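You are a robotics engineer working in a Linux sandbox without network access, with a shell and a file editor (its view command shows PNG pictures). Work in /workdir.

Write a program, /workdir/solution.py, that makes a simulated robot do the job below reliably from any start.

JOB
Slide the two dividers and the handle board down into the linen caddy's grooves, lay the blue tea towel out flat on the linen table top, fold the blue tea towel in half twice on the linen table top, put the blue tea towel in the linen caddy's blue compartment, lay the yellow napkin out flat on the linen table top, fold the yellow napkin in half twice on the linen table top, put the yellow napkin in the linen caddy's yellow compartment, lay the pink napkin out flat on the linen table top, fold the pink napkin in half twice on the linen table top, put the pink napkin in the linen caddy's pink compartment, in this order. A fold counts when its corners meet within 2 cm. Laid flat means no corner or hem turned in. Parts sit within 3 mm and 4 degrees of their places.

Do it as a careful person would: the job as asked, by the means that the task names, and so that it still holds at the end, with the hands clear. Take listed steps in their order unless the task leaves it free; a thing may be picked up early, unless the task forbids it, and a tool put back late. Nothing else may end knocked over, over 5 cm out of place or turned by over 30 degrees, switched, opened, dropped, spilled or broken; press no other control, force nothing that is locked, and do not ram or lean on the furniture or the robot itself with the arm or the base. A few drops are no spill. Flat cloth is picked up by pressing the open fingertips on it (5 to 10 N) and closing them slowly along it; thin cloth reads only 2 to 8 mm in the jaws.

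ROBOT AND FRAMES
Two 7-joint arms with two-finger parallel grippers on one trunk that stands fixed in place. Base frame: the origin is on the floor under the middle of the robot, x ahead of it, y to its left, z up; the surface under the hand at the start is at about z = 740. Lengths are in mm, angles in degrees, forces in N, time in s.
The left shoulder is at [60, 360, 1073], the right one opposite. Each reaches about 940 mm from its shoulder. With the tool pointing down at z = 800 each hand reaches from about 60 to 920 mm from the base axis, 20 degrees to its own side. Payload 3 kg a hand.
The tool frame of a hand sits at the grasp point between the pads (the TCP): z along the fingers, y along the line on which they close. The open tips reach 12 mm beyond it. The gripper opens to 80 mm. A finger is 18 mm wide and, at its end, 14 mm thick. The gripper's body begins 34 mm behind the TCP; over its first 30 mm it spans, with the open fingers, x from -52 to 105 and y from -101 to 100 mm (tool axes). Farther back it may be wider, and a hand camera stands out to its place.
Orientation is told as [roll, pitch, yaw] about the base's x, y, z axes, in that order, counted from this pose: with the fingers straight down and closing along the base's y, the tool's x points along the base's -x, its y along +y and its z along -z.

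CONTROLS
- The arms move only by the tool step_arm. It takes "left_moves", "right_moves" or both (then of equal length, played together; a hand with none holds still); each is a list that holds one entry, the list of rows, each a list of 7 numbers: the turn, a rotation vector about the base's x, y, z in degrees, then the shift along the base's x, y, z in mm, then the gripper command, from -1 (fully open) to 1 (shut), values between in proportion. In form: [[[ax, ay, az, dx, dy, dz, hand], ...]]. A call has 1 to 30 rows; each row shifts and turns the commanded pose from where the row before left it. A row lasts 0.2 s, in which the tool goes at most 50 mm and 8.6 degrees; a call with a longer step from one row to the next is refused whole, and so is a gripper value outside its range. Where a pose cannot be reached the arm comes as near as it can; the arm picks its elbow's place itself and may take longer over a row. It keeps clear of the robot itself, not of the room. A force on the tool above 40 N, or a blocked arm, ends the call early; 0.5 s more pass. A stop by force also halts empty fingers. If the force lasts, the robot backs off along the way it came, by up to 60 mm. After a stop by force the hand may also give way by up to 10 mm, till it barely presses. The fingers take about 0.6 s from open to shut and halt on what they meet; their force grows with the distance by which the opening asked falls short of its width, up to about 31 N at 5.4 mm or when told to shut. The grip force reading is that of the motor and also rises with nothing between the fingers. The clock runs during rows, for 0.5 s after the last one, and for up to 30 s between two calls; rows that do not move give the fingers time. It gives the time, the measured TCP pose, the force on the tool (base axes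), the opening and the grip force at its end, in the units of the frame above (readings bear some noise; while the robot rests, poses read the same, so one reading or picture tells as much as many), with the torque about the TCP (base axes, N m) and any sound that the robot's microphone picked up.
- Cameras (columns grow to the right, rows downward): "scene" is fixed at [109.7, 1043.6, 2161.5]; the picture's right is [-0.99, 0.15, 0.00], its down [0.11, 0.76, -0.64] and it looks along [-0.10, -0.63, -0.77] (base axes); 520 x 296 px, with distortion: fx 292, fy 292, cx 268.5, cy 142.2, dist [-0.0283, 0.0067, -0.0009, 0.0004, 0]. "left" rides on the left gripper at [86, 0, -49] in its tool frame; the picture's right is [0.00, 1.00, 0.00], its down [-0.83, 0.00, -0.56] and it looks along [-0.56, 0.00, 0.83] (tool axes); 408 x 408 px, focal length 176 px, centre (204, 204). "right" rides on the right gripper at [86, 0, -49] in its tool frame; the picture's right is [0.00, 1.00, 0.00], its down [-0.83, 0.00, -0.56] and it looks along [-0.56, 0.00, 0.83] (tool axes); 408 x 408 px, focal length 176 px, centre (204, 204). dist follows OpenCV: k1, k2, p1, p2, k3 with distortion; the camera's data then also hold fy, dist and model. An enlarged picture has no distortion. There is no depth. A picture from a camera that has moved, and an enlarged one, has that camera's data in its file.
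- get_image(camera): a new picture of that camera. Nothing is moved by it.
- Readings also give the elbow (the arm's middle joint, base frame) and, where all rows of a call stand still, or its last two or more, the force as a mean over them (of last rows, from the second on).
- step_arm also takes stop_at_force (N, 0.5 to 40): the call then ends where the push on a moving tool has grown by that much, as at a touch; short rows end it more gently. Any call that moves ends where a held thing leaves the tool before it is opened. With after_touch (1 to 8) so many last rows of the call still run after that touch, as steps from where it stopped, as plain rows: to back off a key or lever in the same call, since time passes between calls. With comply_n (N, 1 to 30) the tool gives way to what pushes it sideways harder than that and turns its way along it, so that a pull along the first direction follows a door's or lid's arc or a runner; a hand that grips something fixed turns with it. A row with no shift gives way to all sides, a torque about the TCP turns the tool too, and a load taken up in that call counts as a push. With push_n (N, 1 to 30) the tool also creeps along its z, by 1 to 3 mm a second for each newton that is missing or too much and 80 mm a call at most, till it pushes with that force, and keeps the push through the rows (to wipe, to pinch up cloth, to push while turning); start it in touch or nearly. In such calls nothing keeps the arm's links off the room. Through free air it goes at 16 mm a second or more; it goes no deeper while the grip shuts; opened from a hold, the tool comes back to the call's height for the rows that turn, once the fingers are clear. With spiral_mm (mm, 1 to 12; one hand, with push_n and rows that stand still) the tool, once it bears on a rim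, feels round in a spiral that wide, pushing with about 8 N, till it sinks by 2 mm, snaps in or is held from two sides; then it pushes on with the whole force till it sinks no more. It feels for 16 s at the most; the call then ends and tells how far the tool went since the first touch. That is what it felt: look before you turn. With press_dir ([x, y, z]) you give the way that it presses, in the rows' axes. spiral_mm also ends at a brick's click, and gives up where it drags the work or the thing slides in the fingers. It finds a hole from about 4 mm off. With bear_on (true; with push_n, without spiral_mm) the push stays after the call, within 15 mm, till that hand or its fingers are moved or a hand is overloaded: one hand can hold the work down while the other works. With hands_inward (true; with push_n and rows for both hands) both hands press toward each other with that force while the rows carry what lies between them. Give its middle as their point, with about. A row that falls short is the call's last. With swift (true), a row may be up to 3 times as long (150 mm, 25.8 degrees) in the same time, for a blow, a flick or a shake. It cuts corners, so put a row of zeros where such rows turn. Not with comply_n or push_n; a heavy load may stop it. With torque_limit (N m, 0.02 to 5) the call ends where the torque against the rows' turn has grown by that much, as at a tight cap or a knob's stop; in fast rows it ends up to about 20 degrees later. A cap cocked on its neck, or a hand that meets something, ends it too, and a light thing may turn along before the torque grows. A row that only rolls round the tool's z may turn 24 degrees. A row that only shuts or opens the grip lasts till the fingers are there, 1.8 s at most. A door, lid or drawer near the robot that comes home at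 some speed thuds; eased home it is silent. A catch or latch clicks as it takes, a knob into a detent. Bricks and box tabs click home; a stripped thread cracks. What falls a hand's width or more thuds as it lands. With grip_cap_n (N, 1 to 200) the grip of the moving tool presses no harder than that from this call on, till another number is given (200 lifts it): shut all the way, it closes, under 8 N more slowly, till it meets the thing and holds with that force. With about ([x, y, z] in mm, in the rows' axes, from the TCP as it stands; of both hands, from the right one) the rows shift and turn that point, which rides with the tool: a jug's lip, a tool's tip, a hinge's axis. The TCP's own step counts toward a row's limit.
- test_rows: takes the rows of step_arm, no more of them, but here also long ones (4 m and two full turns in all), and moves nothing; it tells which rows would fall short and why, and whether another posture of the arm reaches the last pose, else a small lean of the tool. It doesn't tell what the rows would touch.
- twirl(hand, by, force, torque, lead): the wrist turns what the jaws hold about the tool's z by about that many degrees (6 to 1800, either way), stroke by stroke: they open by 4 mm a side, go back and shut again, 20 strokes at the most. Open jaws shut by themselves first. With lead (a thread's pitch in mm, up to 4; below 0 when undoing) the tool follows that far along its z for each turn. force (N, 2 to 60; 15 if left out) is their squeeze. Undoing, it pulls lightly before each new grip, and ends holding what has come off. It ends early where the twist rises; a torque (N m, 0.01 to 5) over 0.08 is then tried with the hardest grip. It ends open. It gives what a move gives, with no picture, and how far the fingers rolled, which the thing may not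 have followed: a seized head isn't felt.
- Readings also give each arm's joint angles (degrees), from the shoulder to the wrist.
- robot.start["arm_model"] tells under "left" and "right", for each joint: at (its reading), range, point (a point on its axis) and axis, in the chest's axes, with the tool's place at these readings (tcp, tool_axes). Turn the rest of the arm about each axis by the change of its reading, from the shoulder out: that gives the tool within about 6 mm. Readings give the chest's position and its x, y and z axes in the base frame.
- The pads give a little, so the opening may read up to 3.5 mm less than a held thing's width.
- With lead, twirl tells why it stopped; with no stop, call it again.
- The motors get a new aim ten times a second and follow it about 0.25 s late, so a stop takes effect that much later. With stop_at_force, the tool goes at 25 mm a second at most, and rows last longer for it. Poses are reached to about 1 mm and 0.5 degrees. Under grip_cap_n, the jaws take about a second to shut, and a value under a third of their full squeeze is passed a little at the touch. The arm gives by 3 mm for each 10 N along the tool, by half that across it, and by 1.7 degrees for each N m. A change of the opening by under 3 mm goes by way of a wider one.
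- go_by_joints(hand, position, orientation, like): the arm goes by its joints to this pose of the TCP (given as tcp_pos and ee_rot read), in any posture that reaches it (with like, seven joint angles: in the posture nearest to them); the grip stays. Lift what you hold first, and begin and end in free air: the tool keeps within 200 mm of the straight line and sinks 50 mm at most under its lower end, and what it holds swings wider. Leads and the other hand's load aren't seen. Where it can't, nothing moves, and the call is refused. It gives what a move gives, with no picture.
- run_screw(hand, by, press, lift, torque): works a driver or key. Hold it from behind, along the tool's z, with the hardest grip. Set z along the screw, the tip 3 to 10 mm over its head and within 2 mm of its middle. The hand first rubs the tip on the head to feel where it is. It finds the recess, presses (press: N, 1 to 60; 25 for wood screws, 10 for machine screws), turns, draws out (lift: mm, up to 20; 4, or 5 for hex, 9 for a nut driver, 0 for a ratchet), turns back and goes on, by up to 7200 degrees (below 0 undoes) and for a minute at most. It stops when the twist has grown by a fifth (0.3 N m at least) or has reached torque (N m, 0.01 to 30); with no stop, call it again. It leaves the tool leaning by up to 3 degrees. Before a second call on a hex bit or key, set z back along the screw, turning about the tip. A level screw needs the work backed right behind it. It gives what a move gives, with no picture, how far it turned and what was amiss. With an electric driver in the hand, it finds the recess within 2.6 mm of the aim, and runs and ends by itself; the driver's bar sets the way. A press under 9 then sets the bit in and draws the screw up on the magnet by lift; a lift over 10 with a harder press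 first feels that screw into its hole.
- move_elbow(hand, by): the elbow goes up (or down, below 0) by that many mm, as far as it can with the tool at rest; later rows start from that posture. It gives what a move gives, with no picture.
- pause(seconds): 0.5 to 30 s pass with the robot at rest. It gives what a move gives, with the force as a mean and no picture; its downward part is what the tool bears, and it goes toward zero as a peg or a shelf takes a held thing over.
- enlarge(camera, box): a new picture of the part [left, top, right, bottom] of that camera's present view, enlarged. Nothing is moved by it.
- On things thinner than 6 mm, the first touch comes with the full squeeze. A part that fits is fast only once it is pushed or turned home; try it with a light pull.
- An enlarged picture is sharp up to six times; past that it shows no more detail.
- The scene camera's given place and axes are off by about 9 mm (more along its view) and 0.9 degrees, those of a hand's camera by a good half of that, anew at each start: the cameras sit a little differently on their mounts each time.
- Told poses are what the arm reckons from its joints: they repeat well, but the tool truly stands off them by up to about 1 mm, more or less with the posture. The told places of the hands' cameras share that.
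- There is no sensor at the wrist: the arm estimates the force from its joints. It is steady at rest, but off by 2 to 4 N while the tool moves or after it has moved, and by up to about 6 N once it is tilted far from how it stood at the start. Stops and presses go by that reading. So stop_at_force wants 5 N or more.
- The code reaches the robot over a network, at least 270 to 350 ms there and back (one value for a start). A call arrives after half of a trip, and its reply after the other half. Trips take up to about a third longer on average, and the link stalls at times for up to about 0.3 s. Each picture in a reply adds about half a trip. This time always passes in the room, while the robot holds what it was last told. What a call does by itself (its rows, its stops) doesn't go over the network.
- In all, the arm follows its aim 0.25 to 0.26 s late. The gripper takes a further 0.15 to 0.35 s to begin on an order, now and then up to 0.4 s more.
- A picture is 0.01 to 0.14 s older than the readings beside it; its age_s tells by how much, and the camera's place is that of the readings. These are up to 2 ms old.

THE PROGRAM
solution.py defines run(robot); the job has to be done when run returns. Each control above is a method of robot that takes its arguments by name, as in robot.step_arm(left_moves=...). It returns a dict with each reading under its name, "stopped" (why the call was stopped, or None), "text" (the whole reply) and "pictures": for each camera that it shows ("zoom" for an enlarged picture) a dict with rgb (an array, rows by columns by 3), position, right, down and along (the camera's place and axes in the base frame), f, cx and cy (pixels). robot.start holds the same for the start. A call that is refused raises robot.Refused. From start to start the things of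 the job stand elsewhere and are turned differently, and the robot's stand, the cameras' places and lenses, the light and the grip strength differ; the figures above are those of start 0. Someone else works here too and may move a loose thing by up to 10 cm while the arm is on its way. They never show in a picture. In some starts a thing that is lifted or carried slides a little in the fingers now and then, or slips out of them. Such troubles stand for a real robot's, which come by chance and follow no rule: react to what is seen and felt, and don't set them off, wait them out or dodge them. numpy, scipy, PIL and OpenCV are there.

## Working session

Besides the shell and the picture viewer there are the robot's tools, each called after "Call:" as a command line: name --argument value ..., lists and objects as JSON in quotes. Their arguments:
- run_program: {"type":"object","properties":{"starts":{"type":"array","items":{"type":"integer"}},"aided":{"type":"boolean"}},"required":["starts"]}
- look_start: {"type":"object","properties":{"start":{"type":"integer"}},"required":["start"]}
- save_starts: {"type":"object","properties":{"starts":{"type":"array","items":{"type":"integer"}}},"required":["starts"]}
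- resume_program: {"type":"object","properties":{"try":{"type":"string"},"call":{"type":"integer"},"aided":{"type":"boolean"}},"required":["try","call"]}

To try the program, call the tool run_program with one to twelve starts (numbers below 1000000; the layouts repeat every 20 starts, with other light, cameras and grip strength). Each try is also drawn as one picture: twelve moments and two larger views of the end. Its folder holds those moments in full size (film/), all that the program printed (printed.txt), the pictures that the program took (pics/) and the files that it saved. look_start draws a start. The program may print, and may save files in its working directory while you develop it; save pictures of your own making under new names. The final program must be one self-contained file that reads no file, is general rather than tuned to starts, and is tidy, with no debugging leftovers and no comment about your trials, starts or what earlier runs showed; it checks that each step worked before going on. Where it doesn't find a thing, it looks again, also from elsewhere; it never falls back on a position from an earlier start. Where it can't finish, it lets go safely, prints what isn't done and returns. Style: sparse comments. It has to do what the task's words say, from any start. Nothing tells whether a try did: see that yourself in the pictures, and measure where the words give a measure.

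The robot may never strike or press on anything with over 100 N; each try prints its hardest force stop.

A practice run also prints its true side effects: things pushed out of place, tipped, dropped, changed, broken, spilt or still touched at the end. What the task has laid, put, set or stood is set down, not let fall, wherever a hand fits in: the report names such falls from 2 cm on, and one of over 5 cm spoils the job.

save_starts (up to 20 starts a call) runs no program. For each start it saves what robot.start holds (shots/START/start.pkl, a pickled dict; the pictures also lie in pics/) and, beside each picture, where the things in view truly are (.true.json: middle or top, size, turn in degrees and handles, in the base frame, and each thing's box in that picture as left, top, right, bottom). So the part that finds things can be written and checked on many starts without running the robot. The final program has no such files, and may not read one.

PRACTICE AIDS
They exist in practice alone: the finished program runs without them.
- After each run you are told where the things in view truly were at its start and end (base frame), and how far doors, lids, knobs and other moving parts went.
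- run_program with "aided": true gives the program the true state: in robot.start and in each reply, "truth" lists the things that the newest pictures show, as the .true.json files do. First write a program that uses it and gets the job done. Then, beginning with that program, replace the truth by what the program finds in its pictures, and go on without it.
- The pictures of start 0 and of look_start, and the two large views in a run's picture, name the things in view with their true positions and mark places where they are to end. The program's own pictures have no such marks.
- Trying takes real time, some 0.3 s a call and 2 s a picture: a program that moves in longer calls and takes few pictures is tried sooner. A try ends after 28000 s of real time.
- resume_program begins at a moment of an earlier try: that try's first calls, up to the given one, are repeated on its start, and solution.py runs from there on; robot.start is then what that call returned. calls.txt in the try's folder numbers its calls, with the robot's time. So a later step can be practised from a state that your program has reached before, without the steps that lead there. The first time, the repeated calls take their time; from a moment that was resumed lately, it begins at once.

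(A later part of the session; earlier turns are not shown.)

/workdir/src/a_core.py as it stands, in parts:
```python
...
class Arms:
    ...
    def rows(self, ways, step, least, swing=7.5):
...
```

```bash
cd /workdir && cat src/a_core.py src/b_view.py
```

```text
"""Fit the linen caddy's boards, then lay out, fold and stow the three cloths."""
from collections import namedtuple

import cv2
import numpy as np
from scipy.optimize import least_squares
from scipy.spatial.transform import Rotation

TABLE = 740.0
TIP = 12.0
DOWN = TABLE + TIP + 2
HANDS = ('left', 'right')
SIDE = {'left': 1, 'right': -1}
OTHER = {'left': 'right', 'right': 'left'}
CAMERA_AT = np.array([86.0, 0.0, -49.0])
CAMERA_AXES = np.array([[0, 1, 0], [-0.827, 0, -0.562], [-0.562, 0, 0.827]]).T
SHUT = 0.0

# A way point: position, (roll, pitch, yaw) and opening; None keeps the last value.
Way = namedtuple('Way', 'at turn opening', defaults=(None, None, None))


class Failed(Exception):
    """A step could not be done."""


def vec(*values):
    return np.array(values, float)


def norm(v):
    return float(np.linalg.norm(v))


def unit(v):
    return np.asarray(v, float) / max(norm(v), 1e-9)


def heading(v):
    return float(np.degrees(np.arctan2(v[1], v[0])))


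def along(angle):
    return vec(np.cos(np.radians(angle)), np.sin(np.radians(angle)))


def wrap(angle, middle=0.0, period=360.0):
    return middle + (angle - middle + period / 2) % period - period / 2


def tool_axes(turn):
    return Rotation.from_euler('xyz', turn, degrees=True).as_matrix() @ np.diag([-1.0, 1.0, -1.0])


def closing_along(hand, angle):
    """The upright orientation, camera outboard, whose fingers close along this heading."""
    return vec(0, 0, wrap(angle + 90, -80 * SIDE[hand], 180))


def leaning(turn, towards, angle):
    """This orientation with the fingers tipped towards a level direction."""
    tip = Rotation.from_rotvec(np.cross((0, 0, -1), (*towards[:2], 0)) * angle, degrees=True)
    roll, pitch, yaw = (tip * Rotation.from_euler('xyz', turn, degrees=True)).as_euler('xyz', degrees=True)
    return vec(roll, pitch, wrap(yaw, turn[2]))


def across(v):
    return vec(-v[1], v[0])


class Arms:
    """Moves the two hands through way points and keeps their latest readings."""

    def __init__(self, robot):
        self.robot = robot
        self.now = dict(robot.start)
        self.opening = {h: self.width(h) if self.width(h) > 10 else SHUT for h in HANDS}

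    def at(self, hand):
        return np.array(self.now[hand + '_tcp_pos'], float)

    def turn(self, hand):
        roll, pitch, yaw = self.now[hand + '_ee_rot']
        return vec(roll, pitch, wrap(yaw, -60 * SIDE[hand]))

    def force(self, hand):
        return np.array(self.now[hand + '_force'], float)

    def width(self, hand):
        return float(self.now[hand + '_gripper_width'])

    def rows(self, ways, step, least, swing=7.5):
        pose = {h: (self.at(h), self.turn(h)) for h in ways}
        opening = dict(self.opening)
        rows = {h: [] for h in ways}
        for points in zip(*ways.values()):
            legs, count = {}, least
            for hand, point in zip(ways, points):
                at, turn = pose[hand]
                to = at if point.at is None else np.array(point.at, float)
                to_turn = turn if point.turn is None else np.array(point.turn, float)
                if point.opening is not None:
                    opening[hand] = point.opening
                legs[hand] = (to - at, turn, to_turn - turn)
                pose[hand] = (to, to_turn)
                count = max(count, norm(to - at) / step, norm(to_turn - turn) / swing)
            count = int(np.ceil(count))
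            for hand, (shift, turn, change) in legs.items():
                for i in range(count):
                    a, b = (tool_axes(turn + change * k / count) for k in (i, i + 1))
                    spin = Rotation.from_matrix(b @ a.T).as_rotvec(degrees=True)
                    grip = np.clip(1 - opening[hand] / 40, -1, 1)
                    rows[hand].append([float(v) for v in (*spin, *(shift / count), grip)])
        return rows, opening

    def follow(self, ways, step=45.0, least=1, rest=0, **options):
        """Runs the way points; gives why the move ended early or fell short, else None."""
        rows, self.opening = self.rows(ways, step, least)
        for hand in rows:
            rows[hand] += [[0.0] * 6 + rows[hand][-1][6:]] * rest
        trouble = None
        for i in range(0, len(rows[hand]), 30):
            moves = {h + '_moves': [rows[h][i:i + 30]] for h in rows}
            reply = self.robot.step_arm(**moves, **options)
            self.now.update(reply)
            if reply['stopped']:
                return reply['stopped']
            if 'out of reach' in reply['text']:
                trouble = 'out of reach'
        return trouble

    def can(self, ways):
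        rows, _ = self.rows(ways, 1e6, 1, 30.0)
        return 'fall short' not in self.robot.test_rows(**{h + '_moves': [rows[h]] for h in rows})['text']

    def move(self, ways, **options):
        return self.follow({h: [way] for h, way in ways.items()}, **options)

    def shift(self, hands, by, **options):
        return self.move({h: Way(self.at(h) + by) for h in hands}, **options)

    def grip(self, hands, opening, **options):
        return self.move({h: Way(opening=opening) for h in hands}, **options)

    def press(self, hands, force):
        for _ in range(4):
            self.move({h: Way() for h in hands}, least=4, push_n=force)
            if all(self.force(h)[2] > force - 2 for h in hands):
                return True
        return False


class View:
    """A picture with its camera's pose, corrected by the mount's measured error."""

    def __init__(self, picture, mount=np.zeros(6)):
        self.rgb = picture.get('rgb')
        self.f, self.centre = float(picture['f']), vec(picture['cx'], picture['cy'])
        self.told = (np.array(picture['position'], float),
                     np.array([picture['right'], picture['down'], picture['along']], float).T)
        self.correct(mount)

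    def correct(self, mount):
        position, axes = self.told
        self.position = position + axes @ mount[:3]
        self.axes = axes @ Rotation.from_rotvec(mount[3:], degrees=True).as_matrix()

    def pixel(self, points):
        local = (np.asarray(points, float) - self.position) @ self.axes
        return self.centre + self.f * local[..., :2] / np.maximum(local[..., 2:], 1e-3)

    def ray(self, pixels):
        flat = (np.asarray(pixels, float) - self.centre) / self.f
        return np.concatenate([flat, np.ones_like(flat[..., :1])], -1) @ self.axes.T

    def ground(self, pixels, z):
        ray = self.ray(pixels)
        return self.position + ray * (z - self.position[2]) / ray[..., 2:]

    def sample(self, points):
        """The colours seen at these points; NaN outside the picture."""
        pixel = (self.pixel(points) - 0.5).astype(np.float32)
        return cv2.remap(self.rgb.astype(np.float32), pixel[..., 0], pixel[..., 1], cv2.INTER_LINEAR,
                         borderMode=cv2.BORDER_CONSTANT, borderValue=(np.nan,) * 3)


class Plan:
    """A view mapped onto a level plane: rows run along x, columns along y, 1 mm apart."""

    def __init__(self, view, low, high, z):
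        self.low = np.array(low, float)
        x, y = np.meshgrid(np.arange(low[0], high[0]), np.arange(low[1], high[1]), indexing='ij')
        self.xy = np.stack([x, y], -1)
        self.rgb = view.sample(np.dstack([self.xy, np.full(x.shape, z)]))
        self.seen = np.isfinite(self.rgb).all(-1)
        self.rgb = np.nan_to_num(self.rgb)

    def outline(self, mask):
        contours = cv2.findContours(mask.astype(np.uint8), cv2.RETR_EXTERNAL, cv2.CHAIN_APPROX_NONE)[0]
        return max(contours, key=cv2.contourArea)[:, 0, ::-1] + self.low if contours else None


def chroma(rgb, blur=1.2):
    logs = np.log(cv2.GaussianBlur(rgb.astype(np.float32), (0, 0), blur) + 4)
    return np.stack([logs[..., 0] - logs[..., 1], logs[..., 2] - logs[..., 1]], -1)


def commonest(tints):
    """The densest tint among these."""
    counts, u, v = np.histogram2d(*tints.T, 100, [[-1, 1], [-1, 1]])
    i, j = np.unravel_index(cv2.GaussianBlur(counts, (0, 0), 1.5).argmax(), counts.shape)
    return vec(u[i] + 0.01, v[j] + 0.01)


def cloth_mask(plan, colour, wood):
    """Where the plan shows this cloth; tints are taken against the table's."""
    tint = chroma(plan.rgb) - wood
    near = plan.seen & (np.linalg.norm(tint, axis=-1) < 0.15)
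    if near.sum() > 2000:
        tint -= np.median(tint[near], 0)
    u, v = np.moveaxis(tint, -1, 0)
    if colour == 'yellow':
        core, rim = v + 1.3 * u < -0.36, v + 1.3 * u < -0.23
    elif colour == 'pink':
        core, rim = (v + 1.3 * u > 0.45) & (u > 0.08), (v + 1.3 * u > 0.3) & (u > -0.02)
    else:
        core, rim = (v - u > 0.85) & (v + u > -0.25), (v - u > 0.38) & (u < -0.12)
    core = cv2.morphologyEx((core & plan.seen).astype(np.uint8), cv2.MORPH_OPEN, np.ones((3, 3)))
    reach = cv2.dilate(core, cv2.getStructuringElement(cv2.MORPH_ELLIPSE, (25, 25)))
    mask = cv2.morphologyEx((rim & plan.seen & (reach > 0)).astype(np.uint8), cv2.MORPH_CLOSE, np.ones((3, 3)))
    return cv2.morphologyEx(mask, cv2.MORPH_OPEN, np.ones((3, 3)))


Corner = namedtuple('Corner', 'at inward quality index arms ends')


class Shape:
    """A cloth's outline on the table, with the points of it that look like corners."""

    def __init__(self, outline):
        closed = np.vstack([outline, outline[:1]]).astype(float)
        if cv2.contourArea(closed.astype(np.float32), True) < 0:
            closed = closed[::-1]
        closed[:-1] = sum(np.roll(closed[:-1], k, 0) for k in range(-2, 3)) / 5
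        closed[-1] = closed[0]
        length = np.r_[0, np.cumsum(np.linalg.norm(np.diff(closed, axis=0), axis=1))]
        self.points = np.stack([np.interp(np.arange(0, length[-1]), length, c) for c in closed.T], -1)
        self.contour = self.points.astype(np.float32)
        moments = cv2.moments(self.contour)
        self.area = moments['m00']
        self.middle = vec(moments['m10'], moments['m01']) / max(self.area, 1)
        self.corners = self.find_corners()

    def stretch(self, start, sense, first, last):
        return self.points[(start + sense * np.arange(first, last)) % len(self.points)]

    def depth(self, point):
        return cv2.pointPolygonTest(self.contour, (float(point[0]), float(point[1])), True)

    def straight_end(self, start, sense):
        """How far the outline runs straight from here."""
        best = 20
        for count in range(25, min(450, len(self.points) // 2), 5):
            run = self.stretch(start, sense, 3, count)
            way = unit(run[-1] - run[0])
            if np.abs((run - run[0]) @ vec(-way[1], way[0])).max() > 4 + 0.012 * count:
                break
            best = count
        return (start + sense * best) % len(self.points)

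    def find_corners(self):
        back = self.points - np.roll(self.points, 14, 0)
        ahead = np.roll(self.points, -14, 0) - self.points
        bend = np.degrees(np.arctan2(back[:, 0] * ahead[:, 1] - back[:, 1] * ahead[:, 0], (back * ahead).sum(1)))
        peak = np.max([np.roll(bend, k) for k in range(-12, 13)], 0)
        corners = []
        for i in np.flatnonzero((bend > 30) & (bend >= peak)):
            arms, anchors, rough = [], [], 0.0
            for sense in (1, -1):
                run = self.stretch(i, sense, 5, 36)
                _, spread, axes = np.linalg.svd(run - run.mean(0))
                arms.append(axes[0] * np.sign(axes[0] @ (run[-1] - run[0])))
                anchors.append(run.mean(0))
                rough = max(rough, spread[1] / np.sqrt(len(run)))
            angle = np.degrees(np.arccos(np.clip(arms[0] @ arms[1], -1, 1)))
            tip = self.points[i]
            blunt = 10.0
            if 25 < angle < 155:
                t = np.linalg.solve(np.array([arms[0], -arms[1]]).T, anchors[1] - anchors[0])
                blunt = norm(anchors[0] + t[0] * arms[0] - tip)
                if blunt < 6:
                    tip = anchors[0] + t[0] * arms[0]
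            quality = np.exp(-((angle - 90) / 18) ** 2 - (rough / 1.8) ** 2 - (blunt / 7) ** 2)
            ends = [self.straight_end(i, sense) for sense in (1, -1)]
            corners.append(Corner(tip, unit(arms[0] + arms[1]), float(quality), i, arms, ends))
        return corners


class Eyes:
    """Takes pictures with the hands' cameras."""

    def __init__(self, robot, arms):
        self.robot, self.arms = robot, arms
        self.mount = {h: np.zeros(6) for h in HANDS}
        self.wood = {}

    def pose_for(self, camera, turn):
        """The way point that puts the hand's camera at this place."""
        return Way(np.array(camera, float) - tool_axes(turn) @ CAMERA_AT, turn)

    def whole(self, hand):
        return View(self.robot.get_image(camera=hand)['pictures'][hand], self.mount[hand])

    def close_up(self, hand, points):
        """An enlarged picture that just holds these points."""
        axes = tool_axes(self.arms.turn(hand))
        right, down, ahead = (axes @ CAMERA_AXES).T
        guess = View(dict(position=self.arms.at(hand) + axes @ CAMERA_AT, right=right, down=down,
                          along=ahead, f=176, cx=204, cy=204), self.mount[hand])
        pixels = np.clip(guess.pixel(points), 0, 408)
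        low, high = pixels.min(0), pixels.max(0)
        half = np.clip((high - low).max() / 2, 34, 204)
        middle = np.clip((low + high) / 2, half, 408 - half)
        box = [float(v) for v in (*(middle - half), *(middle + half))]
        return View(self.robot.enlarge(camera=hand, box=box)['pictures']['zoom'], self.mount[hand])

    def plan(self, hand, low, high, z=TABLE + 2):
        box = [(x, y, z) for x in (low[0], high[0]) for y in (low[1], high[1])]
        return Plan(self.close_up(hand, box), low, high, z)
```

```bash
cd /workdir && cat src/d_cloth.py
```

```text
Cloth = namedtuple('Cloth', 'name colour long short')
CLOTHS = (Cloth('blue tea towel', 'blue', 380.0, 262.0),
          Cloth('yellow napkin', 'yellow', 251.0, 251.0),
          Cloth('pink napkin', 'pink', 251.0, 251.0))
Grasp = namedtuple('Grasp', 'score points closing whole')
SQUARE_ON = {h: vec(0, 0, -90 * SIDE[h]) for h in HANDS}
BACK = vec(-1, 0)


class Linen:
    """Handles one cloth."""

    def __init__(self, cloth, arms, eyes, table):
        self.cloth, self.arms, self.eyes, self.table = cloth, arms, eyes, table
        self.diagonal = np.hypot(cloth.long, cloth.short)
        room = cloth.long / 2 + 15
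        self.lane = float(np.clip(0, table.right + room, max(table.right + room, table.left - room)))
        self.place = vec((table.front + table.back) / 2, self.lane)
        self.plan = None
        self.missed = []

    def glance(self, middle, half=(200, 255)):
        middle = vec(max(middle[0], self.table.front - 12 + half[0]), middle[1])
        hand = 'left' if middle[1] > 0 else 'right'
        other = OTHER[hand]
        self.rise()
        height = TABLE + np.clip(1.85 * max(half), 300, 470)
        view = self.eyes.pose_for((min(middle[0], 720), middle[1] + 20 * SIDE[hand], height), SQUARE_ON[hand] + (0, 12, 0))
        aside = SIDE[other] * max(330, SIDE[other] * middle[1] + 400)
        self.arms.move({hand: view._replace(opening=80), other: Way((420, aside, 1080), SQUARE_ON[other], 80)})
        self.plan = self.eyes.plan(hand, middle - half, middle + half)
        mask = cloth_mask(self.plan, self.cloth.colour, self.eyes.wood[hand])
        outline = self.plan.outline(mask & self.table.is_top(self.plan.xy))
        if outline is None or cv2.contourArea(outline.astype(np.float32)) < 3000:
            return None, False
        cut = (np.abs(outline - middle) > vec(*half) - 4).any()
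        return Shape(outline), cut

    def look(self, half=(200, 255)):
        """The cloth's outline, looking elsewhere when it is not where it was left."""
        for middle in (self.place, *self.table.lookouts):
            shape, cut = self.glance(middle, half)
            half = (200, 255)
            for _ in range(2):
                if shape is not None and cut:
                    shape, cut = self.glance((shape.points.min(0) + shape.points.max(0)) / 2, (250, 255))
            if shape is not None:
                self.place = shape.middle
                return shape
        raise Failed(f'the {self.cloth.name} is not to be seen')

    def rise(self):
        low = [h for h in HANDS if self.arms.at(h)[2] < TABLE + 110]
        if low:
            self.arms.move({h: Way((*self.arms.at(h)[:2], TABLE + 120)) for h in low})

    def let_go(self, hands=HANDS):
        self.arms.grip(hands, 50, rest=1)
        self.rise()

    def approach(self, spots, opening):
        return {h: [Way((*xy, TABLE + 120), turn, opening), Way((*xy, DOWN + 6))] for h, (xy, turn) in spots.items()}

    def pinch(self, spots, opening=42.0):
        """Presses the open fingers on the cloth and draws them together; true if all hands hold."""
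        arms, hands = self.arms, list(spots)
        if arms.follow(self.approach(spots, opening)):
            return False
        arms.press(hands, 7)
        steps = np.linspace(opening, 9, int(opening / 10) + 1)[1:]
        arms.follow({h: [Way(opening=w) for w in steps] for h in hands}, push_n=7, rest=2)
        arms.follow({h: [Way(arms.at(h) + (0, 0, 3)), Way(opening=SHUT)] for h in hands})
        self.missed += [spots[h][0] for h in hands if arms.width(h) < 0.8]
        return self.holds(hands)

    def holds(self, hands=HANDS):
        return all(self.arms.width(h) > 0.8 for h in hands)

    def tighten(self, most):
        arms = self.arms
        spare = (most - (arms.at('left') - arms.at('right'))[1]) / 2
        if arms.move({h: Way(arms.at(h) + (0, SIDE[h] * spare, 0)) for h in HANDS}, step=12, stop_at_force=6):
            arms.move({h: Way(arms.at(h) - (0, SIDE[h] * 3, 0)) for h in HANDS})

    def sweep(self, hands, track, step):
        """Moves the hands through (x, z, lean) points, each keeping its y."""
        return self.arms.follow({h: [Way((x, self.arms.at(h)[1], z), leaning(SQUARE_ON[h], BACK, lean))
                                     for x, z, lean in track] for h in hands}, step=step)

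    def misses_near(self, point):
        return sum(norm(point - m) < 35 for m in self.missed[-6:])

    def grain(self, start, end, inward):
        """1 where the stripes run along this edge, -1 where they run across it."""
        grey = cv2.GaussianBlur(self.plan.rgb[..., 0], (0, 0), 1.2)
        points = np.linspace(start, end, 40)[3:-3, None] + inward * np.arange(12, 40, 2)[:, None]
        i, j = np.clip((points - self.plan.low).astype(int), 0, np.array(grey.shape) - 1).reshape(-1, 2).T
        slope = np.stack(np.gradient(grey), -1)[i, j]
        over, on = ((slope @ inward) ** 2).sum(), ((slope @ across(inward)) ** 2).sum()
        return (over - on) / (over + on + 1e-6)

    def grasps(self, shape, tail):
        """Pairs of points on one straight edge, the first of them a corner; best first."""
        cloth, found = self.cloth, []
        last = (shape.points @ tail).max() if tail is not None else 0
        for corner in shape.corners:
            weight = 0.15 + corner.quality
            if tail is not None:
                weight *= np.exp((corner.at @ tail - last) / 120)
            for sense, index in zip((1, -1), corner.ends):
                end = shape.points[index]
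                partner = min((c for c in shape.corners if c is not corner), key=lambda c: norm(c.at - end), default=None)
                paired = partner is not None and norm(partner.at - end) < 30 and partner.quality > 0.15
                end = partner.at if paired else end
                length, way = norm(end - corner.at), unit(end - corner.at)
                inward = across(way) * sense
                whole = paired and abs(length - cloth.long) < 22
                score = weight * (0.3 + min(length, cloth.long) / cloth.long + whole)
                if cloth.long > cloth.short:
                    score *= 0.25 + 0.75 * max(0, self.grain(corner.at, end, inward))
                for back_off in (0, 50, 100):
                    reach = min(length, cloth.long) - back_off - (20 if paired else 30)
                    points = [corner.at + way * 20 + inward * 27, corner.at + way * reach + inward * 27]
                    misses = [self.misses_near(p) for p in points]
                    points = [p + (inward + way * s) * 7 * m for p, s, m in zip(points, (1, -1), misses)]
                    if reach > 115 and all(self.table.is_clear(p) and shape.depth(p) > 10 for p in points):
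                        found.append(Grasp(score * 0.6 ** sum(misses) * (1 - back_off / 250), points, heading(inward),
                                           whole and not back_off))
                        break
        return sorted(found, key=lambda g: -g.score)

    def spots_for(self, points, closing, opening):
        """Gives each point to a hand so that both can get there and square up afterwards."""
        points = sorted(points, key=lambda p: -p[1])
        gap = norm(points[0] - points[1])
        for order in (points, points[::-1]):
            line = heading(order[0] - order[1])
            if abs(wrap(line - 90)) > 110:
                continue
            yaw = wrap(closing, wrap(line - 90), 180)
            spots = {h: (p, SQUARE_ON[h] + (0, 0, yaw)) for h, p in zip(HANDS, order)}
            ways = self.approach(spots, opening)
            for hand, way in self.hoist(spots, gap, self.table.front + 120, TABLE + 300).items():
                ways[hand] += way
            if self.arms.can(ways):
                return spots
        return None

    def hoist(self, spots, gap, x, z):
        """Way points that lift two pinched points and turn the line between them along y."""
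        middle = (spots['left'][0] + spots['right'][0]) / 2
        yaw = spots['left'][1][2] + 90
        ways = {h: [Way((*spots[h][0], TABLE + 90))] for h in HANDS}
        for part in (1 / 3, 2 / 3, 1):
            centre = middle + (vec(x, self.lane) - middle) * part
            for h in HANDS:
                xy = centre + along(90 + yaw * (1 - part)) * SIDE[h] * gap / 2
                height = TABLE + 90 + (z - TABLE - 90) * min(1, 1.5 * part)
                ways[h].append(Way((*xy, height), SQUARE_ON[h] + (0, 0, yaw * (1 - part))))
        return ways

    def trail(self, shape):
        """Lifts the cloth by one corner and draws it out along the lane; gives the way its tail points."""
        options = []
        for corner in shape.corners:
            misses = self.misses_near(corner.at + corner.inward * 36)
            point = corner.at + corner.inward * (36 + 12 * misses)
            if shape.depth(point) > 8:
                options.append(((0.15 + corner.quality) * 0.4 ** misses, point, heading(corner.inward), 50))
        options.sort(key=lambda o: -o[0])
        options += [(0, shape.middle + BACK * back, 90, 75) for back in (0, 30, 60)]
        for _, point, closing, opening in options:
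            for hand in sorted(HANDS, key=lambda h: -SIDE[h] * point[1]):
                turn = closing_along(hand, closing)
                spot = {hand: (point, turn)}
                if self.table.is_clear(point) and self.arms.can(self.approach(spot, opening)):
                    return self.draw_out(spot, opening)
        raise Failed(f'the {self.cloth.name} is out of reach')

    def draw_out(self, spot, opening):
        (hand,), arms = spot, self.arms
        side, other = SIDE[hand], OTHER[hand]
        x, top = self.table.front + 150, TABLE + self.diagonal
        first, last = (self.lane + side * k * self.diagonal for k in (-0.42, 0.5))
        arms.move({other: Way((380, -side * max(480, 420 - side * first), 1080), SQUARE_ON[other])})
        if self.pinch(spot, opening):
            arms.follow({hand: [Way(arms.at(hand) + (0, 0, 160)), Way((x, first + side * 120, top + 20), SQUARE_ON[hand]),
                                Way((x, first, top)), Way((x, first + side * 90, top - 70)),
                                Way((x, last, TABLE + 50))]}, step=40)
            self.place = vec(x, self.lane)
        self.let_go([hand])
        return vec(0, -side)

    def spread(self, spots):
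        """Stretches the held edge and draws the cloth over the table's front edge onto the table."""
        table, top = self.table, TABLE + 10 + 0.85 * self.diagonal
        gap = max(95, norm(spots['left'][0] - spots['right'][0]) - 15)
        self.arms.follow(self.hoist(spots, gap, table.front + 90, top))
        if self.holds():
            self.tighten(self.diagonal)
        self.sweep(HANDS, [(table.front - 30, top, 20), (table.front - 30, TABLE + 0.6 * self.cloth.short, 25),
                           (table.front + 110, TABLE + 90, 25), (table.back - 25, TABLE + 35, 0)], 38)
        self.let_go()

    def smooth(self, spots):
        """Lays the cloth down towards the robot, lets the held hem hang out, and draws it back."""
        arms, table, drop = self.arms, self.table, self.cloth.short - 27
        gap = norm(spots['left'][0] - spots['right'][0]) - 8
        x = table.back - 20
        arms.follow(self.hoist(spots, gap, x, DOWN + 15 + drop), step=35, rest=2)
        if self.holds():
            self.tighten(gap + 35)
        self.sweep(HANDS, [(x - 15, DOWN + drop, 0), (x - 80, DOWN + drop - 32, 0),
                           (table.front + 30, TABLE + 55, 10), (table.front - 18, TABLE + 38, 15)], 24)
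        arms.grip(HANDS, 50, rest=3)
        x = table.front + drop - 110
        y = {h: self.lane + SIDE[h] * (self.cloth.long / 2 - 40) for h in HANDS}
        arms.shift(HANDS, (0, 0, 60))
        arms.follow(self.approach({h: ((x, y[h]), SQUARE_ON[h]) for h in HANDS}, 20))
        arms.press(HANDS, 5)
        arms.shift(HANDS, (115, 0, 0), step=15, push_n=5)
        self.rise()

    def frame(self, shape):
        """The four corners of the rectangle that the outline follows, anticlockwise from the near right."""
        box = cv2.boxPoints(cv2.minAreaRect(shape.contour)).astype(float)
        box = box[np.argsort([wrap(heading(p - box.mean(0)), 0) for p in box])]
        lines = []
        for a, b in zip(box, np.roll(box, -1, 0)):
            way = unit(b - a)
            on, off = (shape.points - a) @ way, (shape.points - a) @ across(way)
            near = shape.points[(on > 12) & (on < norm(b - a) - 12) & (np.abs(off) < 30)]
            if len(near) < 20:
                return box
            line = cv2.fitLine(near.astype(np.float32), cv2.DIST_HUBER, 0, 0.01, 0.01).ravel()
            lines.append((line[2:], line[:2]))
        corners = []
        for (p, u), (q, v) in zip(np.roll(lines, 1, 0), lines):
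            corners.append(p + u * np.linalg.lstsq(np.array([u, -v]).T, q - p, rcond=None)[0][0])
        return np.array(corners, float)

    def is_flat(self, shape):
        corners, cloth = self.frame(shape), self.cloth
        sides = np.linalg.norm(corners - np.roll(corners, -1, 0), axis=1)
        wanted = vec(cloth.short, cloth.long, cloth.short, cloth.long)
        gaps = [-shape.depth(p) for p in corners]
        return np.abs(sides - wanted).max() < 10 and max(gaps) < 9 and shape.area > 0.96 * cloth.long * cloth.short

    def lay_flat(self):
        tail, best, stale = None, 0.0, 0
        for _ in range(22):
            shape = self.look()
            if self.is_flat(shape):
                return shape
            stale = 0 if shape.area > 1.08 * best else stale + 1
            best = max(best, shape.area)
            spots = None
            if stale < 4 and self.table.in_lane(shape.middle):
                for grasp in self.grasps(shape, tail)[:5]:
                    spots = self.spots_for(grasp.points, grasp.closing, 42)
                    if spots:
                        break
            if not spots:
                tail, best, stale = self.trail(shape), 0.0, 0
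            elif not self.pinch(spots):
                self.let_go()
            else:
                (self.smooth if grasp.whole else self.spread)(spots)
                tail, self.place = -BACK if grasp.whole else BACK, vec(self.table.front + 170, self.lane)
        raise Failed(f'the {self.cloth.name} would not lie flat')

    def lay_double(self, hands, drop):
        """Draws cloth that hangs from its fold over the table's front edge and lays it down."""
        front, arms = self.table.front, self.arms
        self.sweep(hands, [(front - 28, DOWN + drop + 15, 15), (front - 28, DOWN + 0.6 * drop, 25),
                           (front + 0.7 * drop, DOWN + 0.5 * drop, 25), (front + drop + 45, TABLE + 26, 25)], 20)
        arms.grip(hands, 26, rest=1)
        arms.shift(hands, (25, 0, 45), step=15)
        self.rise()
```

```bash
cd /workdir && cat exp/f2.py exp/dbg.py tools/rows.py tools/build.sh
```

```text
class TruthTable:
    def __init__(s):
        s.cad = vec(*things("linen caddy's blue compartment")[0]['top']); s.tx, s.ty = s.cad[0] + 48, s.cad[1] + 384
        s.front, s.back, s.right, s.left = s.tx - 345, s.tx - 20, s.ty - 259, s.ty + 170
        s.lookouts = [vec(s.tx - 150, s.ty + 330), vec(s.tx - 150, s.ty - 30)]
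    def is_top(s, xy): return (xy[..., 0] > s.front - 6) & (xy[..., 1] > s.right) & ((xy[..., 0] < s.tx + 135) | (xy[..., 1] > s.ty + 300))
    def is_clear(s, p): return p[0] > s.front + 12 and p[1] > s.right + 22 and p[0] < s.tx + (-60 if p[1] < s.ty + 130 else 30)
    def in_lane(s, p): return p[1] < s.left + 20
def hook(cls, name, after):
    f = getattr(cls, name)
    def g(self, *a, **k):
        r = f(self, *a, **k); after(self, r, *a); return r
    setattr(cls, name, g)
def C4(name): return np.array(things(name)[0]['own_corners'])
def op(name): t = things(name); return t[0]['lies_open'] if t else 0
def on_look(s, sh, *a):
    s.shape = sh; draw(s.plan, sh, s.cloth.name, [], f'{D.k} {D.tag} {op(s.cloth.name)}')
def on_pinch(s, ok, spots, *a):
    if hasattr(s, 'shape'): draw(s.plan, s.shape, None, [p for p, _ in spots.values()], f"{D.k} {D.tag} {'' if ok else 'MISS'}")
    if not ok or D.tag != 'lay': log('pinch', ok, [(s.arms.width(h), s.arms.now[h + '_finger_force']) for h in spots])
hook(Linen, 'look', on_look); hook(Linen, 'pinch', on_pinch)
for n in ('spread', 'smooth', 'draw_out'): hook(Linen, n, lambda s, r, *a, n=n: log(n, op(s.cloth.name)))
def gaps(name):
    C = C4(name); return np.round([norm(C[i] - C[j]) for i, j in ((0, 1), (1, 2), (2, 3), (3, 0), (0, 2), (1, 3))]).astype(int).tolist()
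def run(robot):
    robot = Spy(robot); D.k = k = layout(robot); a = Arms(robot); eyes = Eyes(robot, a); T = TruthTable()
    for h in HANDS:
        plan = Plan(View(robot.start['pictures'][h]), (T.front + 10, T.right + 10), (T.back, T.ty + 500), TABLE)
        eyes.wood[h] = commonest(chroma(plan.rgb)[plan.seen])
    which = k % 3; var = (k // 3) % 2; s = Linen(CLOTHS[which], a, eyes, T); N = s.cloth.name; log('layout', k, N, 'var', var); D.tag = 'lay'
    s.place = vec(*things(N)[0]['centre'][:2])
    if which:
        c = vec(*things(NAMES[0])[0]['centre']); to = T.cad[:2] + ((166, 0) if which == 1 and T.tx < 720 else (0, 0))
        a.follow({'right': [Way((*c[:2], 850), vec(0, 0, 0), 80), Way((*c[:2], 760))], 'left': [Way((400, 450, 1080), vec(0, 0, -90)), Way()]}); a.grip(['right'], SHUT)
        a.follow({'right': [Way((*c[:2], 1050)), Way((*to, 1050)), Way((*to, 830))]}); a.grip(['right'], 80); a.move({'right': Way((450, -480, 1050), vec(0, 0, 90))})
    try: sh = s.lay_flat()
    except Failed as e: return log(e)
    F = s.frame(sh); C = C4(N); C = C[np.argsort([wrap(heading(p[:2] - C.mean(0)[:2])) for p in C])]
    log('FLAT', op(N), sides(N), C[:, 2], 'seen', np.round(np.linalg.norm(F - np.roll(F, -1, 0), axis=1)), 'err', (F - C[:, :2]).mean(0))
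    C = C[:, :2]; D.tag = 'f1'; m = [(C[0] + C[1]) / 2, (C[2] + C[3]) / 2]; e = unit(m[1] - m[0]); drop = s.cloth.short / 2
    spots = s.spots_for([m[0] + e * 30, m[1] - e * 30], heading(e) - 90, 40)
    if not spots or not s.pinch(spots, 40): return log('no fold 1')
    gap = norm(m[1] - m[0]) - 60
    a.follow(s.hoist(spots, gap, T.front + 60, DOWN + drop + 25), step=25, rest=1); log('hang', cs(N))
    s.lay_double(HANDS, drop); s.place = vec(T.front + 110, s.lane); sh = s.look(); log('FOLD1', gaps(N), cs(N))
    C = C4(N)[:, :2]; F = s.frame(sh); D.tag = 'f2'
    C = C[np.argsort(C[:, 1])]; mid = C.mean(0); e = unit(C[2:].mean(0) - C[:2].mean(0)); n = -across(e); width = norm(F[1] - F[0]); drop = s.cloth.long / 2
    if var == 0:
        h = 'right' if s.lane < 0 else 'left'; p = mid + n * width * .5; H = [h]; turn = vec(0, 0, heading(n))
        if not s.pinch({h: (p, turn)}, 76): return log('no fold 2')
        a.follow({h: [Way((*p, DOWN + drop + 25)), Way((T.front + 60, s.lane, DOWN + drop + 25), SQUARE_ON[h])]}, step=25, rest=1)
    else:
        H = HANDS; spots = s.spots_for([mid + n * 16, mid + n * (16 + 94)], heading(e), 64)
        if not spots or not s.pinch(spots, 64): return log('no fold 2', spots)
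        a.follow(s.hoist(spots, 94, T.front + 60, DOWN + drop + 25), step=25, rest=1)
    log('hang', cs(N), [a.width(h) for h in H])
    s.lay_double(H, drop); s.place = vec(T.front + 130, s.lane); sh = s.look((160, 160)); log('FOLD2', gaps(N), cs(N))
    F = s.frame(sh); D.tag = 'put'; e = unit(F[2] - F[1]); n = -across(e); p = (F[1] + F[2]) / 2 - n * 17; h = 'right'
    a.move({'left': Way((400, 480, 1080), SQUARE_ON['left'])})
    if not s.pinch({h: (p, vec(0, 0, 90 + heading(n)))}, 56): return log('no lift')
    c = T.cad[:2] + ((0, 0), (-166, 0), (166, 0))[which]; yaw = 180 if which == 1 else 0; R = vec(0, 0, yaw); g = 1 if which == 1 else -1
    top = 800 + drop + 25; end = drop / 2 - 12
    a.follow({h: [Way((*(p + BACK * drop * .5), DOWN + drop * .7)), Way((*(p + BACK * drop * .7), top)), Way((c[0], c[1] - g * 125, top), R)]}, step=25, rest=1); log('hang', gaps(N), a.width(h))
    a.follow({h: [Way((c[0], c[1] - g * 100, 762 + drop)), Way((c[0], c[1] - g * 45, 745 + drop * .8), leaning(R, (0, -g), 15)), Way((c[0], c[1] + g * end, 783), leaning(R, (0, -g), 20))]}, step=15)
    a.grip([h], 26, rest=1); a.shift([h], (0, g * 15, 50), step=15); a.move({h: eyes.pose_for((min(c[0], 760), c[1], 1100), vec(0, 12, 90))._replace(opening=80)})
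    plan = eyes.plan(h, c - 150, c + 150, 750); draw(plan, None, N, [], f'{k} END'); log('END', gaps(N), (C4(N) - (*c, 0)).astype(int).tolist(), op(N))


import time, pickle
np.set_printoptions(precision=1, suppress=True, linewidth=200)
T0 = time.time()
class D: n = 0; truth = None; t = 0; tag = 'pic'; now = {}
def log(*a):
    with open('log.txt', 'a') as f: print('[%4.0f %4.0f]' % (time.time() - T0, D.t), *a, file=f)
def things(name, truth=None): return [t for t in (truth or D.truth or []) if t['name'] == name]
def cs(name):
    t = things(name)
    if not t: return None
    C = np.array(t[0]['own_corners'])
    return f"{C.astype(int).tolist()} o={t[0]['lies_open']} top={t[0]['top_z']:.0f}".replace(', ', ',')
def sides(name):
    t = things(name)
    if not t: return None
    C = np.array(t[0]['own_corners']); return np.linalg.norm(C - np.roll(C, -1, 0), axis=1).astype(int).tolist()
class Spy:
    def __init__(s, robot):
        s.robot = robot; s.start = robot.start; s.Refused = robot.Refused; D.truth = robot.start.get('truth'); D.now = dict(robot.start)
    def __getattr__(s, name):
        def call(**k):
            r = getattr(s.robot, name)(**k)
            if r.get('truth'): D.truth = r['truth']
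            if 'time_s' in r and 'left_tcp_pos' in r: D.t = r['time_s']; D.now.update(r)
            if name != 'test_rows':
                if r.get('stopped') and 'stop_at_force' not in k: log('STOP', r['stopped'][:150])
                for l in r['text'].split('\n'):
                    if 'out of reach' in l: log('REACH', l[:5], l[l.find('('):][:130], D.now[l.split()[0] + '_tcp_pos'])
            for cam, p in (r.get('pictures') or {}).items():
                D.n += 1; n = 'p%03d_%s' % (D.n, D.tag)
                pickle.dump({**p, 'truth': r.get('truth'), 'hand': k.get('camera'), 'state': {a: v for a, v in D.now.items() if a not in ('pictures', 'text', 'truth', 'arm_model')}}, open(n + '.pkl', 'wb'))
            return r
        return call
def draw(plan, sh, name=None, marks=(), text=''):
    im = np.clip(plan.rgb * 1.2, 0, 255).astype(np.uint8)[..., ::-1].copy()
    P = lambda p: tuple(int(round(v)) for v in (np.array(p[:2]) - plan.low)[::-1])
    if sh is not None:
        for c in sh.corners:
            if c.quality > .15:
                cv2.circle(im, P(c.at), 3, (0, 0, 255), -1); cv2.putText(im, '%d' % min(9, c.quality * 10), P(c.at - c.inward * 16), 0, .6, (255, 255, 255), 2)
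    for t in things(name):
        for c in t['own_corners']: cv2.drawMarker(im, P(c), (255, 255, 0), cv2.MARKER_TILTED_CROSS, 12, 2)
    for m in marks: cv2.circle(im, P(m), 11, (0, 255, 0), 2)
    cv2.putText(im, text, (4, 22), 0, .7, (255, 255, 255), 2)
    cv2.imwrite('v%03d.png' % D.n, im)
LAY = [[809.0, -18.0], [721.0, -40.0], [761.0, -163.0], [770.0, -61.0], [771.0, -183.0], [824.0, -4.0], [770.0, -195.0], [811.0, -50.0], [787.0, -100.0], [671.0, 31.0], [865.0, -122.0], [824.0, -167.0], [809.0, -129.0], [785.0, 75.0], [813.0, -46.0], [720.0, -61.0], [817.0, -20.0], [832.0, -146.0], [768.0, 90.0], [771.0, -191.0]]
def layout(robot):
    c = things('caddy handle board', robot.start['truth'])[0]['centre'][:2]
    return int(np.argmin(np.linalg.norm(np.array(LAY) - c, axis=1)))
NAMES = ['blue tea towel', 'yellow napkin', 'pink napkin']
import sys,glob,cv2,numpy as np
# rows.py RUNGLOB width maxcols [skip rows, count]: one row of v*.png per run
W=int(sys.argv[2]); n=int(sys.argv[3]); H=int(W*.78); ds=sorted(glob.glob(sys.argv[1]))
if len(sys.argv)>4: ds=ds[int(sys.argv[4]):][:int(sys.argv[5])]
rows=[]
for d in ds:
    ims=[cv2.resize(cv2.imread(f),(W,H),interpolation=cv2.INTER_AREA) for f in sorted(glob.glob(d+'/v*.png'))][-n:]
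    rows.append(np.hstack(ims+[np.zeros((H,W,3),np.uint8)]*(n-len(ims))))
cv2.imwrite('view/a.png',np.vstack(rows))
#!/bin/sh
# build.sh [experiment file]: the sources, plus the debug hooks and an experiment if given
cd /workdir
if [ -n "$1" ]; then cat src/*.py exp/dbg.py "$1" > solution.py; else cat src/*.py > solution.py; fi
python3 -m py_compile solution.py
```

```bash
cd /workdir && for s in 40 41 45 46 48 49; do echo "== $s"; cut -c1-170 runs/016_start$s/log.txt | head -24; done
```

```text
== 40
[   0    0] layout 0 blue tea towel var 0
[  39   23] REACH left  (row 19: the arm is stretched; short by 21.0 mm and 0.0 degrees) [528.1, -188.7, 1208.5]
[  50   27] draw_out 0.28
[  87   50] pinch False [(0.0, 2.2)]
[  94   53] draw_out 0.29
[ 136   78] STOP stopped in row 2 (right hand): the force on the tool passed its limit at 40 N (the readings are from after the stop); the commanded pose is now the me
[ 143   81] draw_out 0.32
[ 223  114] spread 0.43
[ 271  144] REACH left  (row 17: the arm is stretched; short by 21.0 mm and 0.0 degrees) [526.7, -188.5, 1207.7]
[ 280  147] draw_out 0.18
[ 350  174] STOP stopped in row 3 (right hand): the force on the tool passed its limit at 40 N (the readings are from after the stop); the commanded pose is now the me
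[ 361  178] draw_out 0.34
[ 388  190] STOP stopped in row 6 (right hand): the held thing left the tool; the commanded pose is now the measured one
[ 450  212] spread 0.44
[ 533  245] spread 0.54
[ 589  274] STOP stopped in row 1 (right hand): the force on the tool passed its limit at 40 N (the readings are from after the stop); the commanded pose is now the me
[ 599  278] draw_out 0.34
[ 629  292] STOP stopped in row 6 (left hand): the held thing left the tool; the commanded pose is now the measured one
[ 688  314] spread 0.54
[ 713  335] pinch False [(0.0, 1.1)]
[ 718  338] draw_out 0.55
[ 755  366] REACH left  (row 18: the arm is stretched; short by 23.0 mm and 0.0 degrees) [527.5, -187.2, 1209.7]
[ 762  370] draw_out 0.2
[ 779  385] STOP stopped in row 7 (right hand): the held thing left the tool; the commanded pose is now the measured one
== 41
[   0    0] layout 1 yellow napkin var 0
[  85   44] draw_out 0.28
[ 118   60] STOP stopped in row 5 (left hand): the held thing left the tool; the commanded pose is now the measured one
[ 177   83] spread 0.41
[ 253  117] spread 0.59
[ 291  140] pinch False [(0.0, 4.9)]
[ 299  143] draw_out 0.55
[ 386  180] draw_out 0.27
[ 516  220] spread 0.4
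[ 568  249] draw_out 0.38
[ 675  286] spread 0.37
[ 730  322] draw_out 0.37
[ 786  360] draw_out 0.38
[ 837  389] draw_out 0.32
[ 891  418] draw_out 0.48
[ 981  459] spread 0.5
[1026  488] draw_out 0.38
[1090  516] REACH left  (row 2: the arm would meet the other arm; short by 19.0 mm and 0.0 degrees) [393.7, 4.3, 812.2]
[1090  516] REACH right (row 2: the arm would meet the other arm; short by 13.0 mm and 0.0 degrees) [419.7, -94.7, 813.7]
[1127  528] spread 0.44
[1192  558] draw_out 0.39
[1289  588] draw_out 0.23
[1373  618] draw_out 0.35
[1411  634] STOP stopped in row 6 (left hand): the held thing left the tool; the commanded pose is now the measured one
== 45
[   0    0] layout 5 pink napkin var 1
[  92   48] draw_out 0.26
[ 173   81] spread 0.38
[ 212  103] pinch False [(0.0, 10.3), (0.0, 8.4)]
[ 286  137] spread 0.86
[ 386  182] smooth 0.98
[ 475  225] smooth 1.0
[ 479  228] FLAT 1.0 [251, 254, 254, 253] [741. 746. 746. 740.] seen [255. 253. 251. 254.] err [-2.7  0.9]
[ 509  244] pinch True [(1.8, 26.0), (2.1, 17.3)]
[ 518  248] hang [[457,126,785],[452,-122,783],[426,-129,779],[455,121,784]] o=0.08 top=908
[ 547  259] FOLD1 [253, 4, 254, 4, 257, 250] [[441,129,741],[435,-124,741],[434,-128,741],[438,126,741]] o=0.53 top=747
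[ 550  259] no fold 2 None
== 46
[   0    0] layout 6 blue tea towel var 0
[  48   25] STOP stopped in row 2 (right hand): the force on the tool passed its limit at 40 N (the readings are from after the stop); the commanded pose is now the me
[  57   30] draw_out 0.35
[  66   38] STOP stopped in row 12 (right hand): the force on the tool passed its limit at 40 N (the readings are from after the stop); the commanded pose is now the m
[  66   38] pinch False [(50.1, 0.0)]
[  71   41] draw_out 0.36
[  80   49] STOP stopped in row 11 (right hand): the force on the tool passed its limit at 104 N (the readings are from after the stop); the commanded pose is now the 
[  80   49] pinch False [(50.1, 0.0)]
[  84   52] draw_out 0.36
[  94   62] STOP stopped in row 11 (right hand): the force on the tool passed its limit at 43 N (the readings are from after the stop); the commanded pose is now the m
[  94   62] pinch False [(50.4, 0.4)]
[ 100   65] draw_out 0.36
[ 110   74] STOP stopped in row 11 (right hand): the force on the tool passed its limit at 58 N (the readings are from after the stop); the commanded pose is now the m
[ 110   74] pinch False [(53.4, 0.0)]
[ 114   77] draw_out 0.36
[ 123   87] STOP stopped in row 11 (right hand): the force on the tool passed its limit at 43 N (the readings are from after the stop); the commanded pose is now the m
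[ 123   87] pinch False [(50.1, 1.0)]
[ 126   89] draw_out 0.35
[ 134   98] STOP stopped in row 11 (right hand): the force on the tool passed its limit at 40 N (the readings are from after the stop); the commanded pose is now the m
[ 134   98] pinch False [(50.1, 0.1)]
[ 139  101] draw_out 0.36
[ 149  109] STOP stopped in row 11 (right hand): the force on the tool passed its limit at 40 N (the readings are from after the stop); the commanded pose is now the m
[ 149  109] pinch False [(49.8, 0.0)]
[ 154  113] draw_out 0.36
== 48
[   0    0] layout 8 pink napkin var 0
[  96   52] draw_out 0.4
[ 147   86] draw_out 0.33
[ 214  124] draw_out 0.36
[ 240  142] STOP stopped in row 7 (left hand): the held thing left the tool; the commanded pose is now the measured one
[ 285  153] draw_out 0.31
[ 385  186] spread 0.33
[ 441  213] draw_out 0.47
[ 523  248] spread 0.76
[ 619  287] spread 0.71
[ 684  316] spread 0.82
[ 762  362] smooth 0.96
[ 766  366] FLAT 0.96 [237, 249, 250, 248] [743. 753. 758. 749.] seen [256. 258. 255. 258.] err [-0.9 -3. ]
[ 797  384] pinch True [(2.2, 10.5), (2.0, 13.1)]
[ 806  388] hang [[414,132,805],[423,-107,789],[387,-126,782],[348,116,794]] o=0.16 top=912
[ 831  400] FOLD1 [252, 13, 249, 13, 257, 244] [[394,129,741],[384,-123,741],[390,-128,751],[385,121,747]] o=0.52 top=756
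[ 834  404] REACH left  (row 9: the arm would meet the other arm; short by 29.0 mm and 6.0 degrees) [443.9, 124.4, 929.6]
[ 834  404] pinch False [(75.9, 0.1)]
[ 834  404] no fold 2
== 49
[   0    0] layout 9 blue tea towel var 1
[  54   32] draw_out 0.61
[ 115   69] spread 0.86
[ 162   98] REACH left  (row 18: joint 4 at its end (1 is at the shoulder); short by 6.0 mm and 0.0 degrees) [233.3, 256.4, 785.8]
[ 168  102] REACH left  (row 1: joint 4 at its end (1 is at the shoulder); short by 27.0 mm and 0.0 degrees) [234.0, 255.7, 788.0]
[ 183  112] smooth 0.98
[ 211  131] STOP stopped in row 1 (left hand): the held thing left the tool; the commanded pose is now the measured one
[ 236  142] REACH left  (row 11: the arm would meet the robot's body; short by 35.0 mm and 1.0 degrees) [198.5, 259.8, 934.6]
[ 243  144] spread 0.27
[ 268  155] the blue tea towel is not to be seen
```

```bash
cd /workdir && cat > tools/first.py <<'E'
import sys,glob,cv2,numpy as np
# first.py width ncols dirs...: first n v*.png per run
W=int(sys.argv[1]); n=int(sys.argv[2]); H=int(W*.78); rows=[]
for d in sys.argv[3:]:
    ims=[cv2.resize(cv2.imread(f),(W,H),interpolation=cv2.INTER_AREA) for f in sorted(glob.glob(d+'/v*.png'))][:n]
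    rows.append(np.hstack(ims+[np.zeros((H,W,3),np.uint8)]*(n-len(ims))))
cv2.imwrite('view/a.png',np.vstack(rows))
E
python3 tools/first.py 205 8 runs/016_start4{0,1,3,4,6,7,9}
```

```text
(no output)
```

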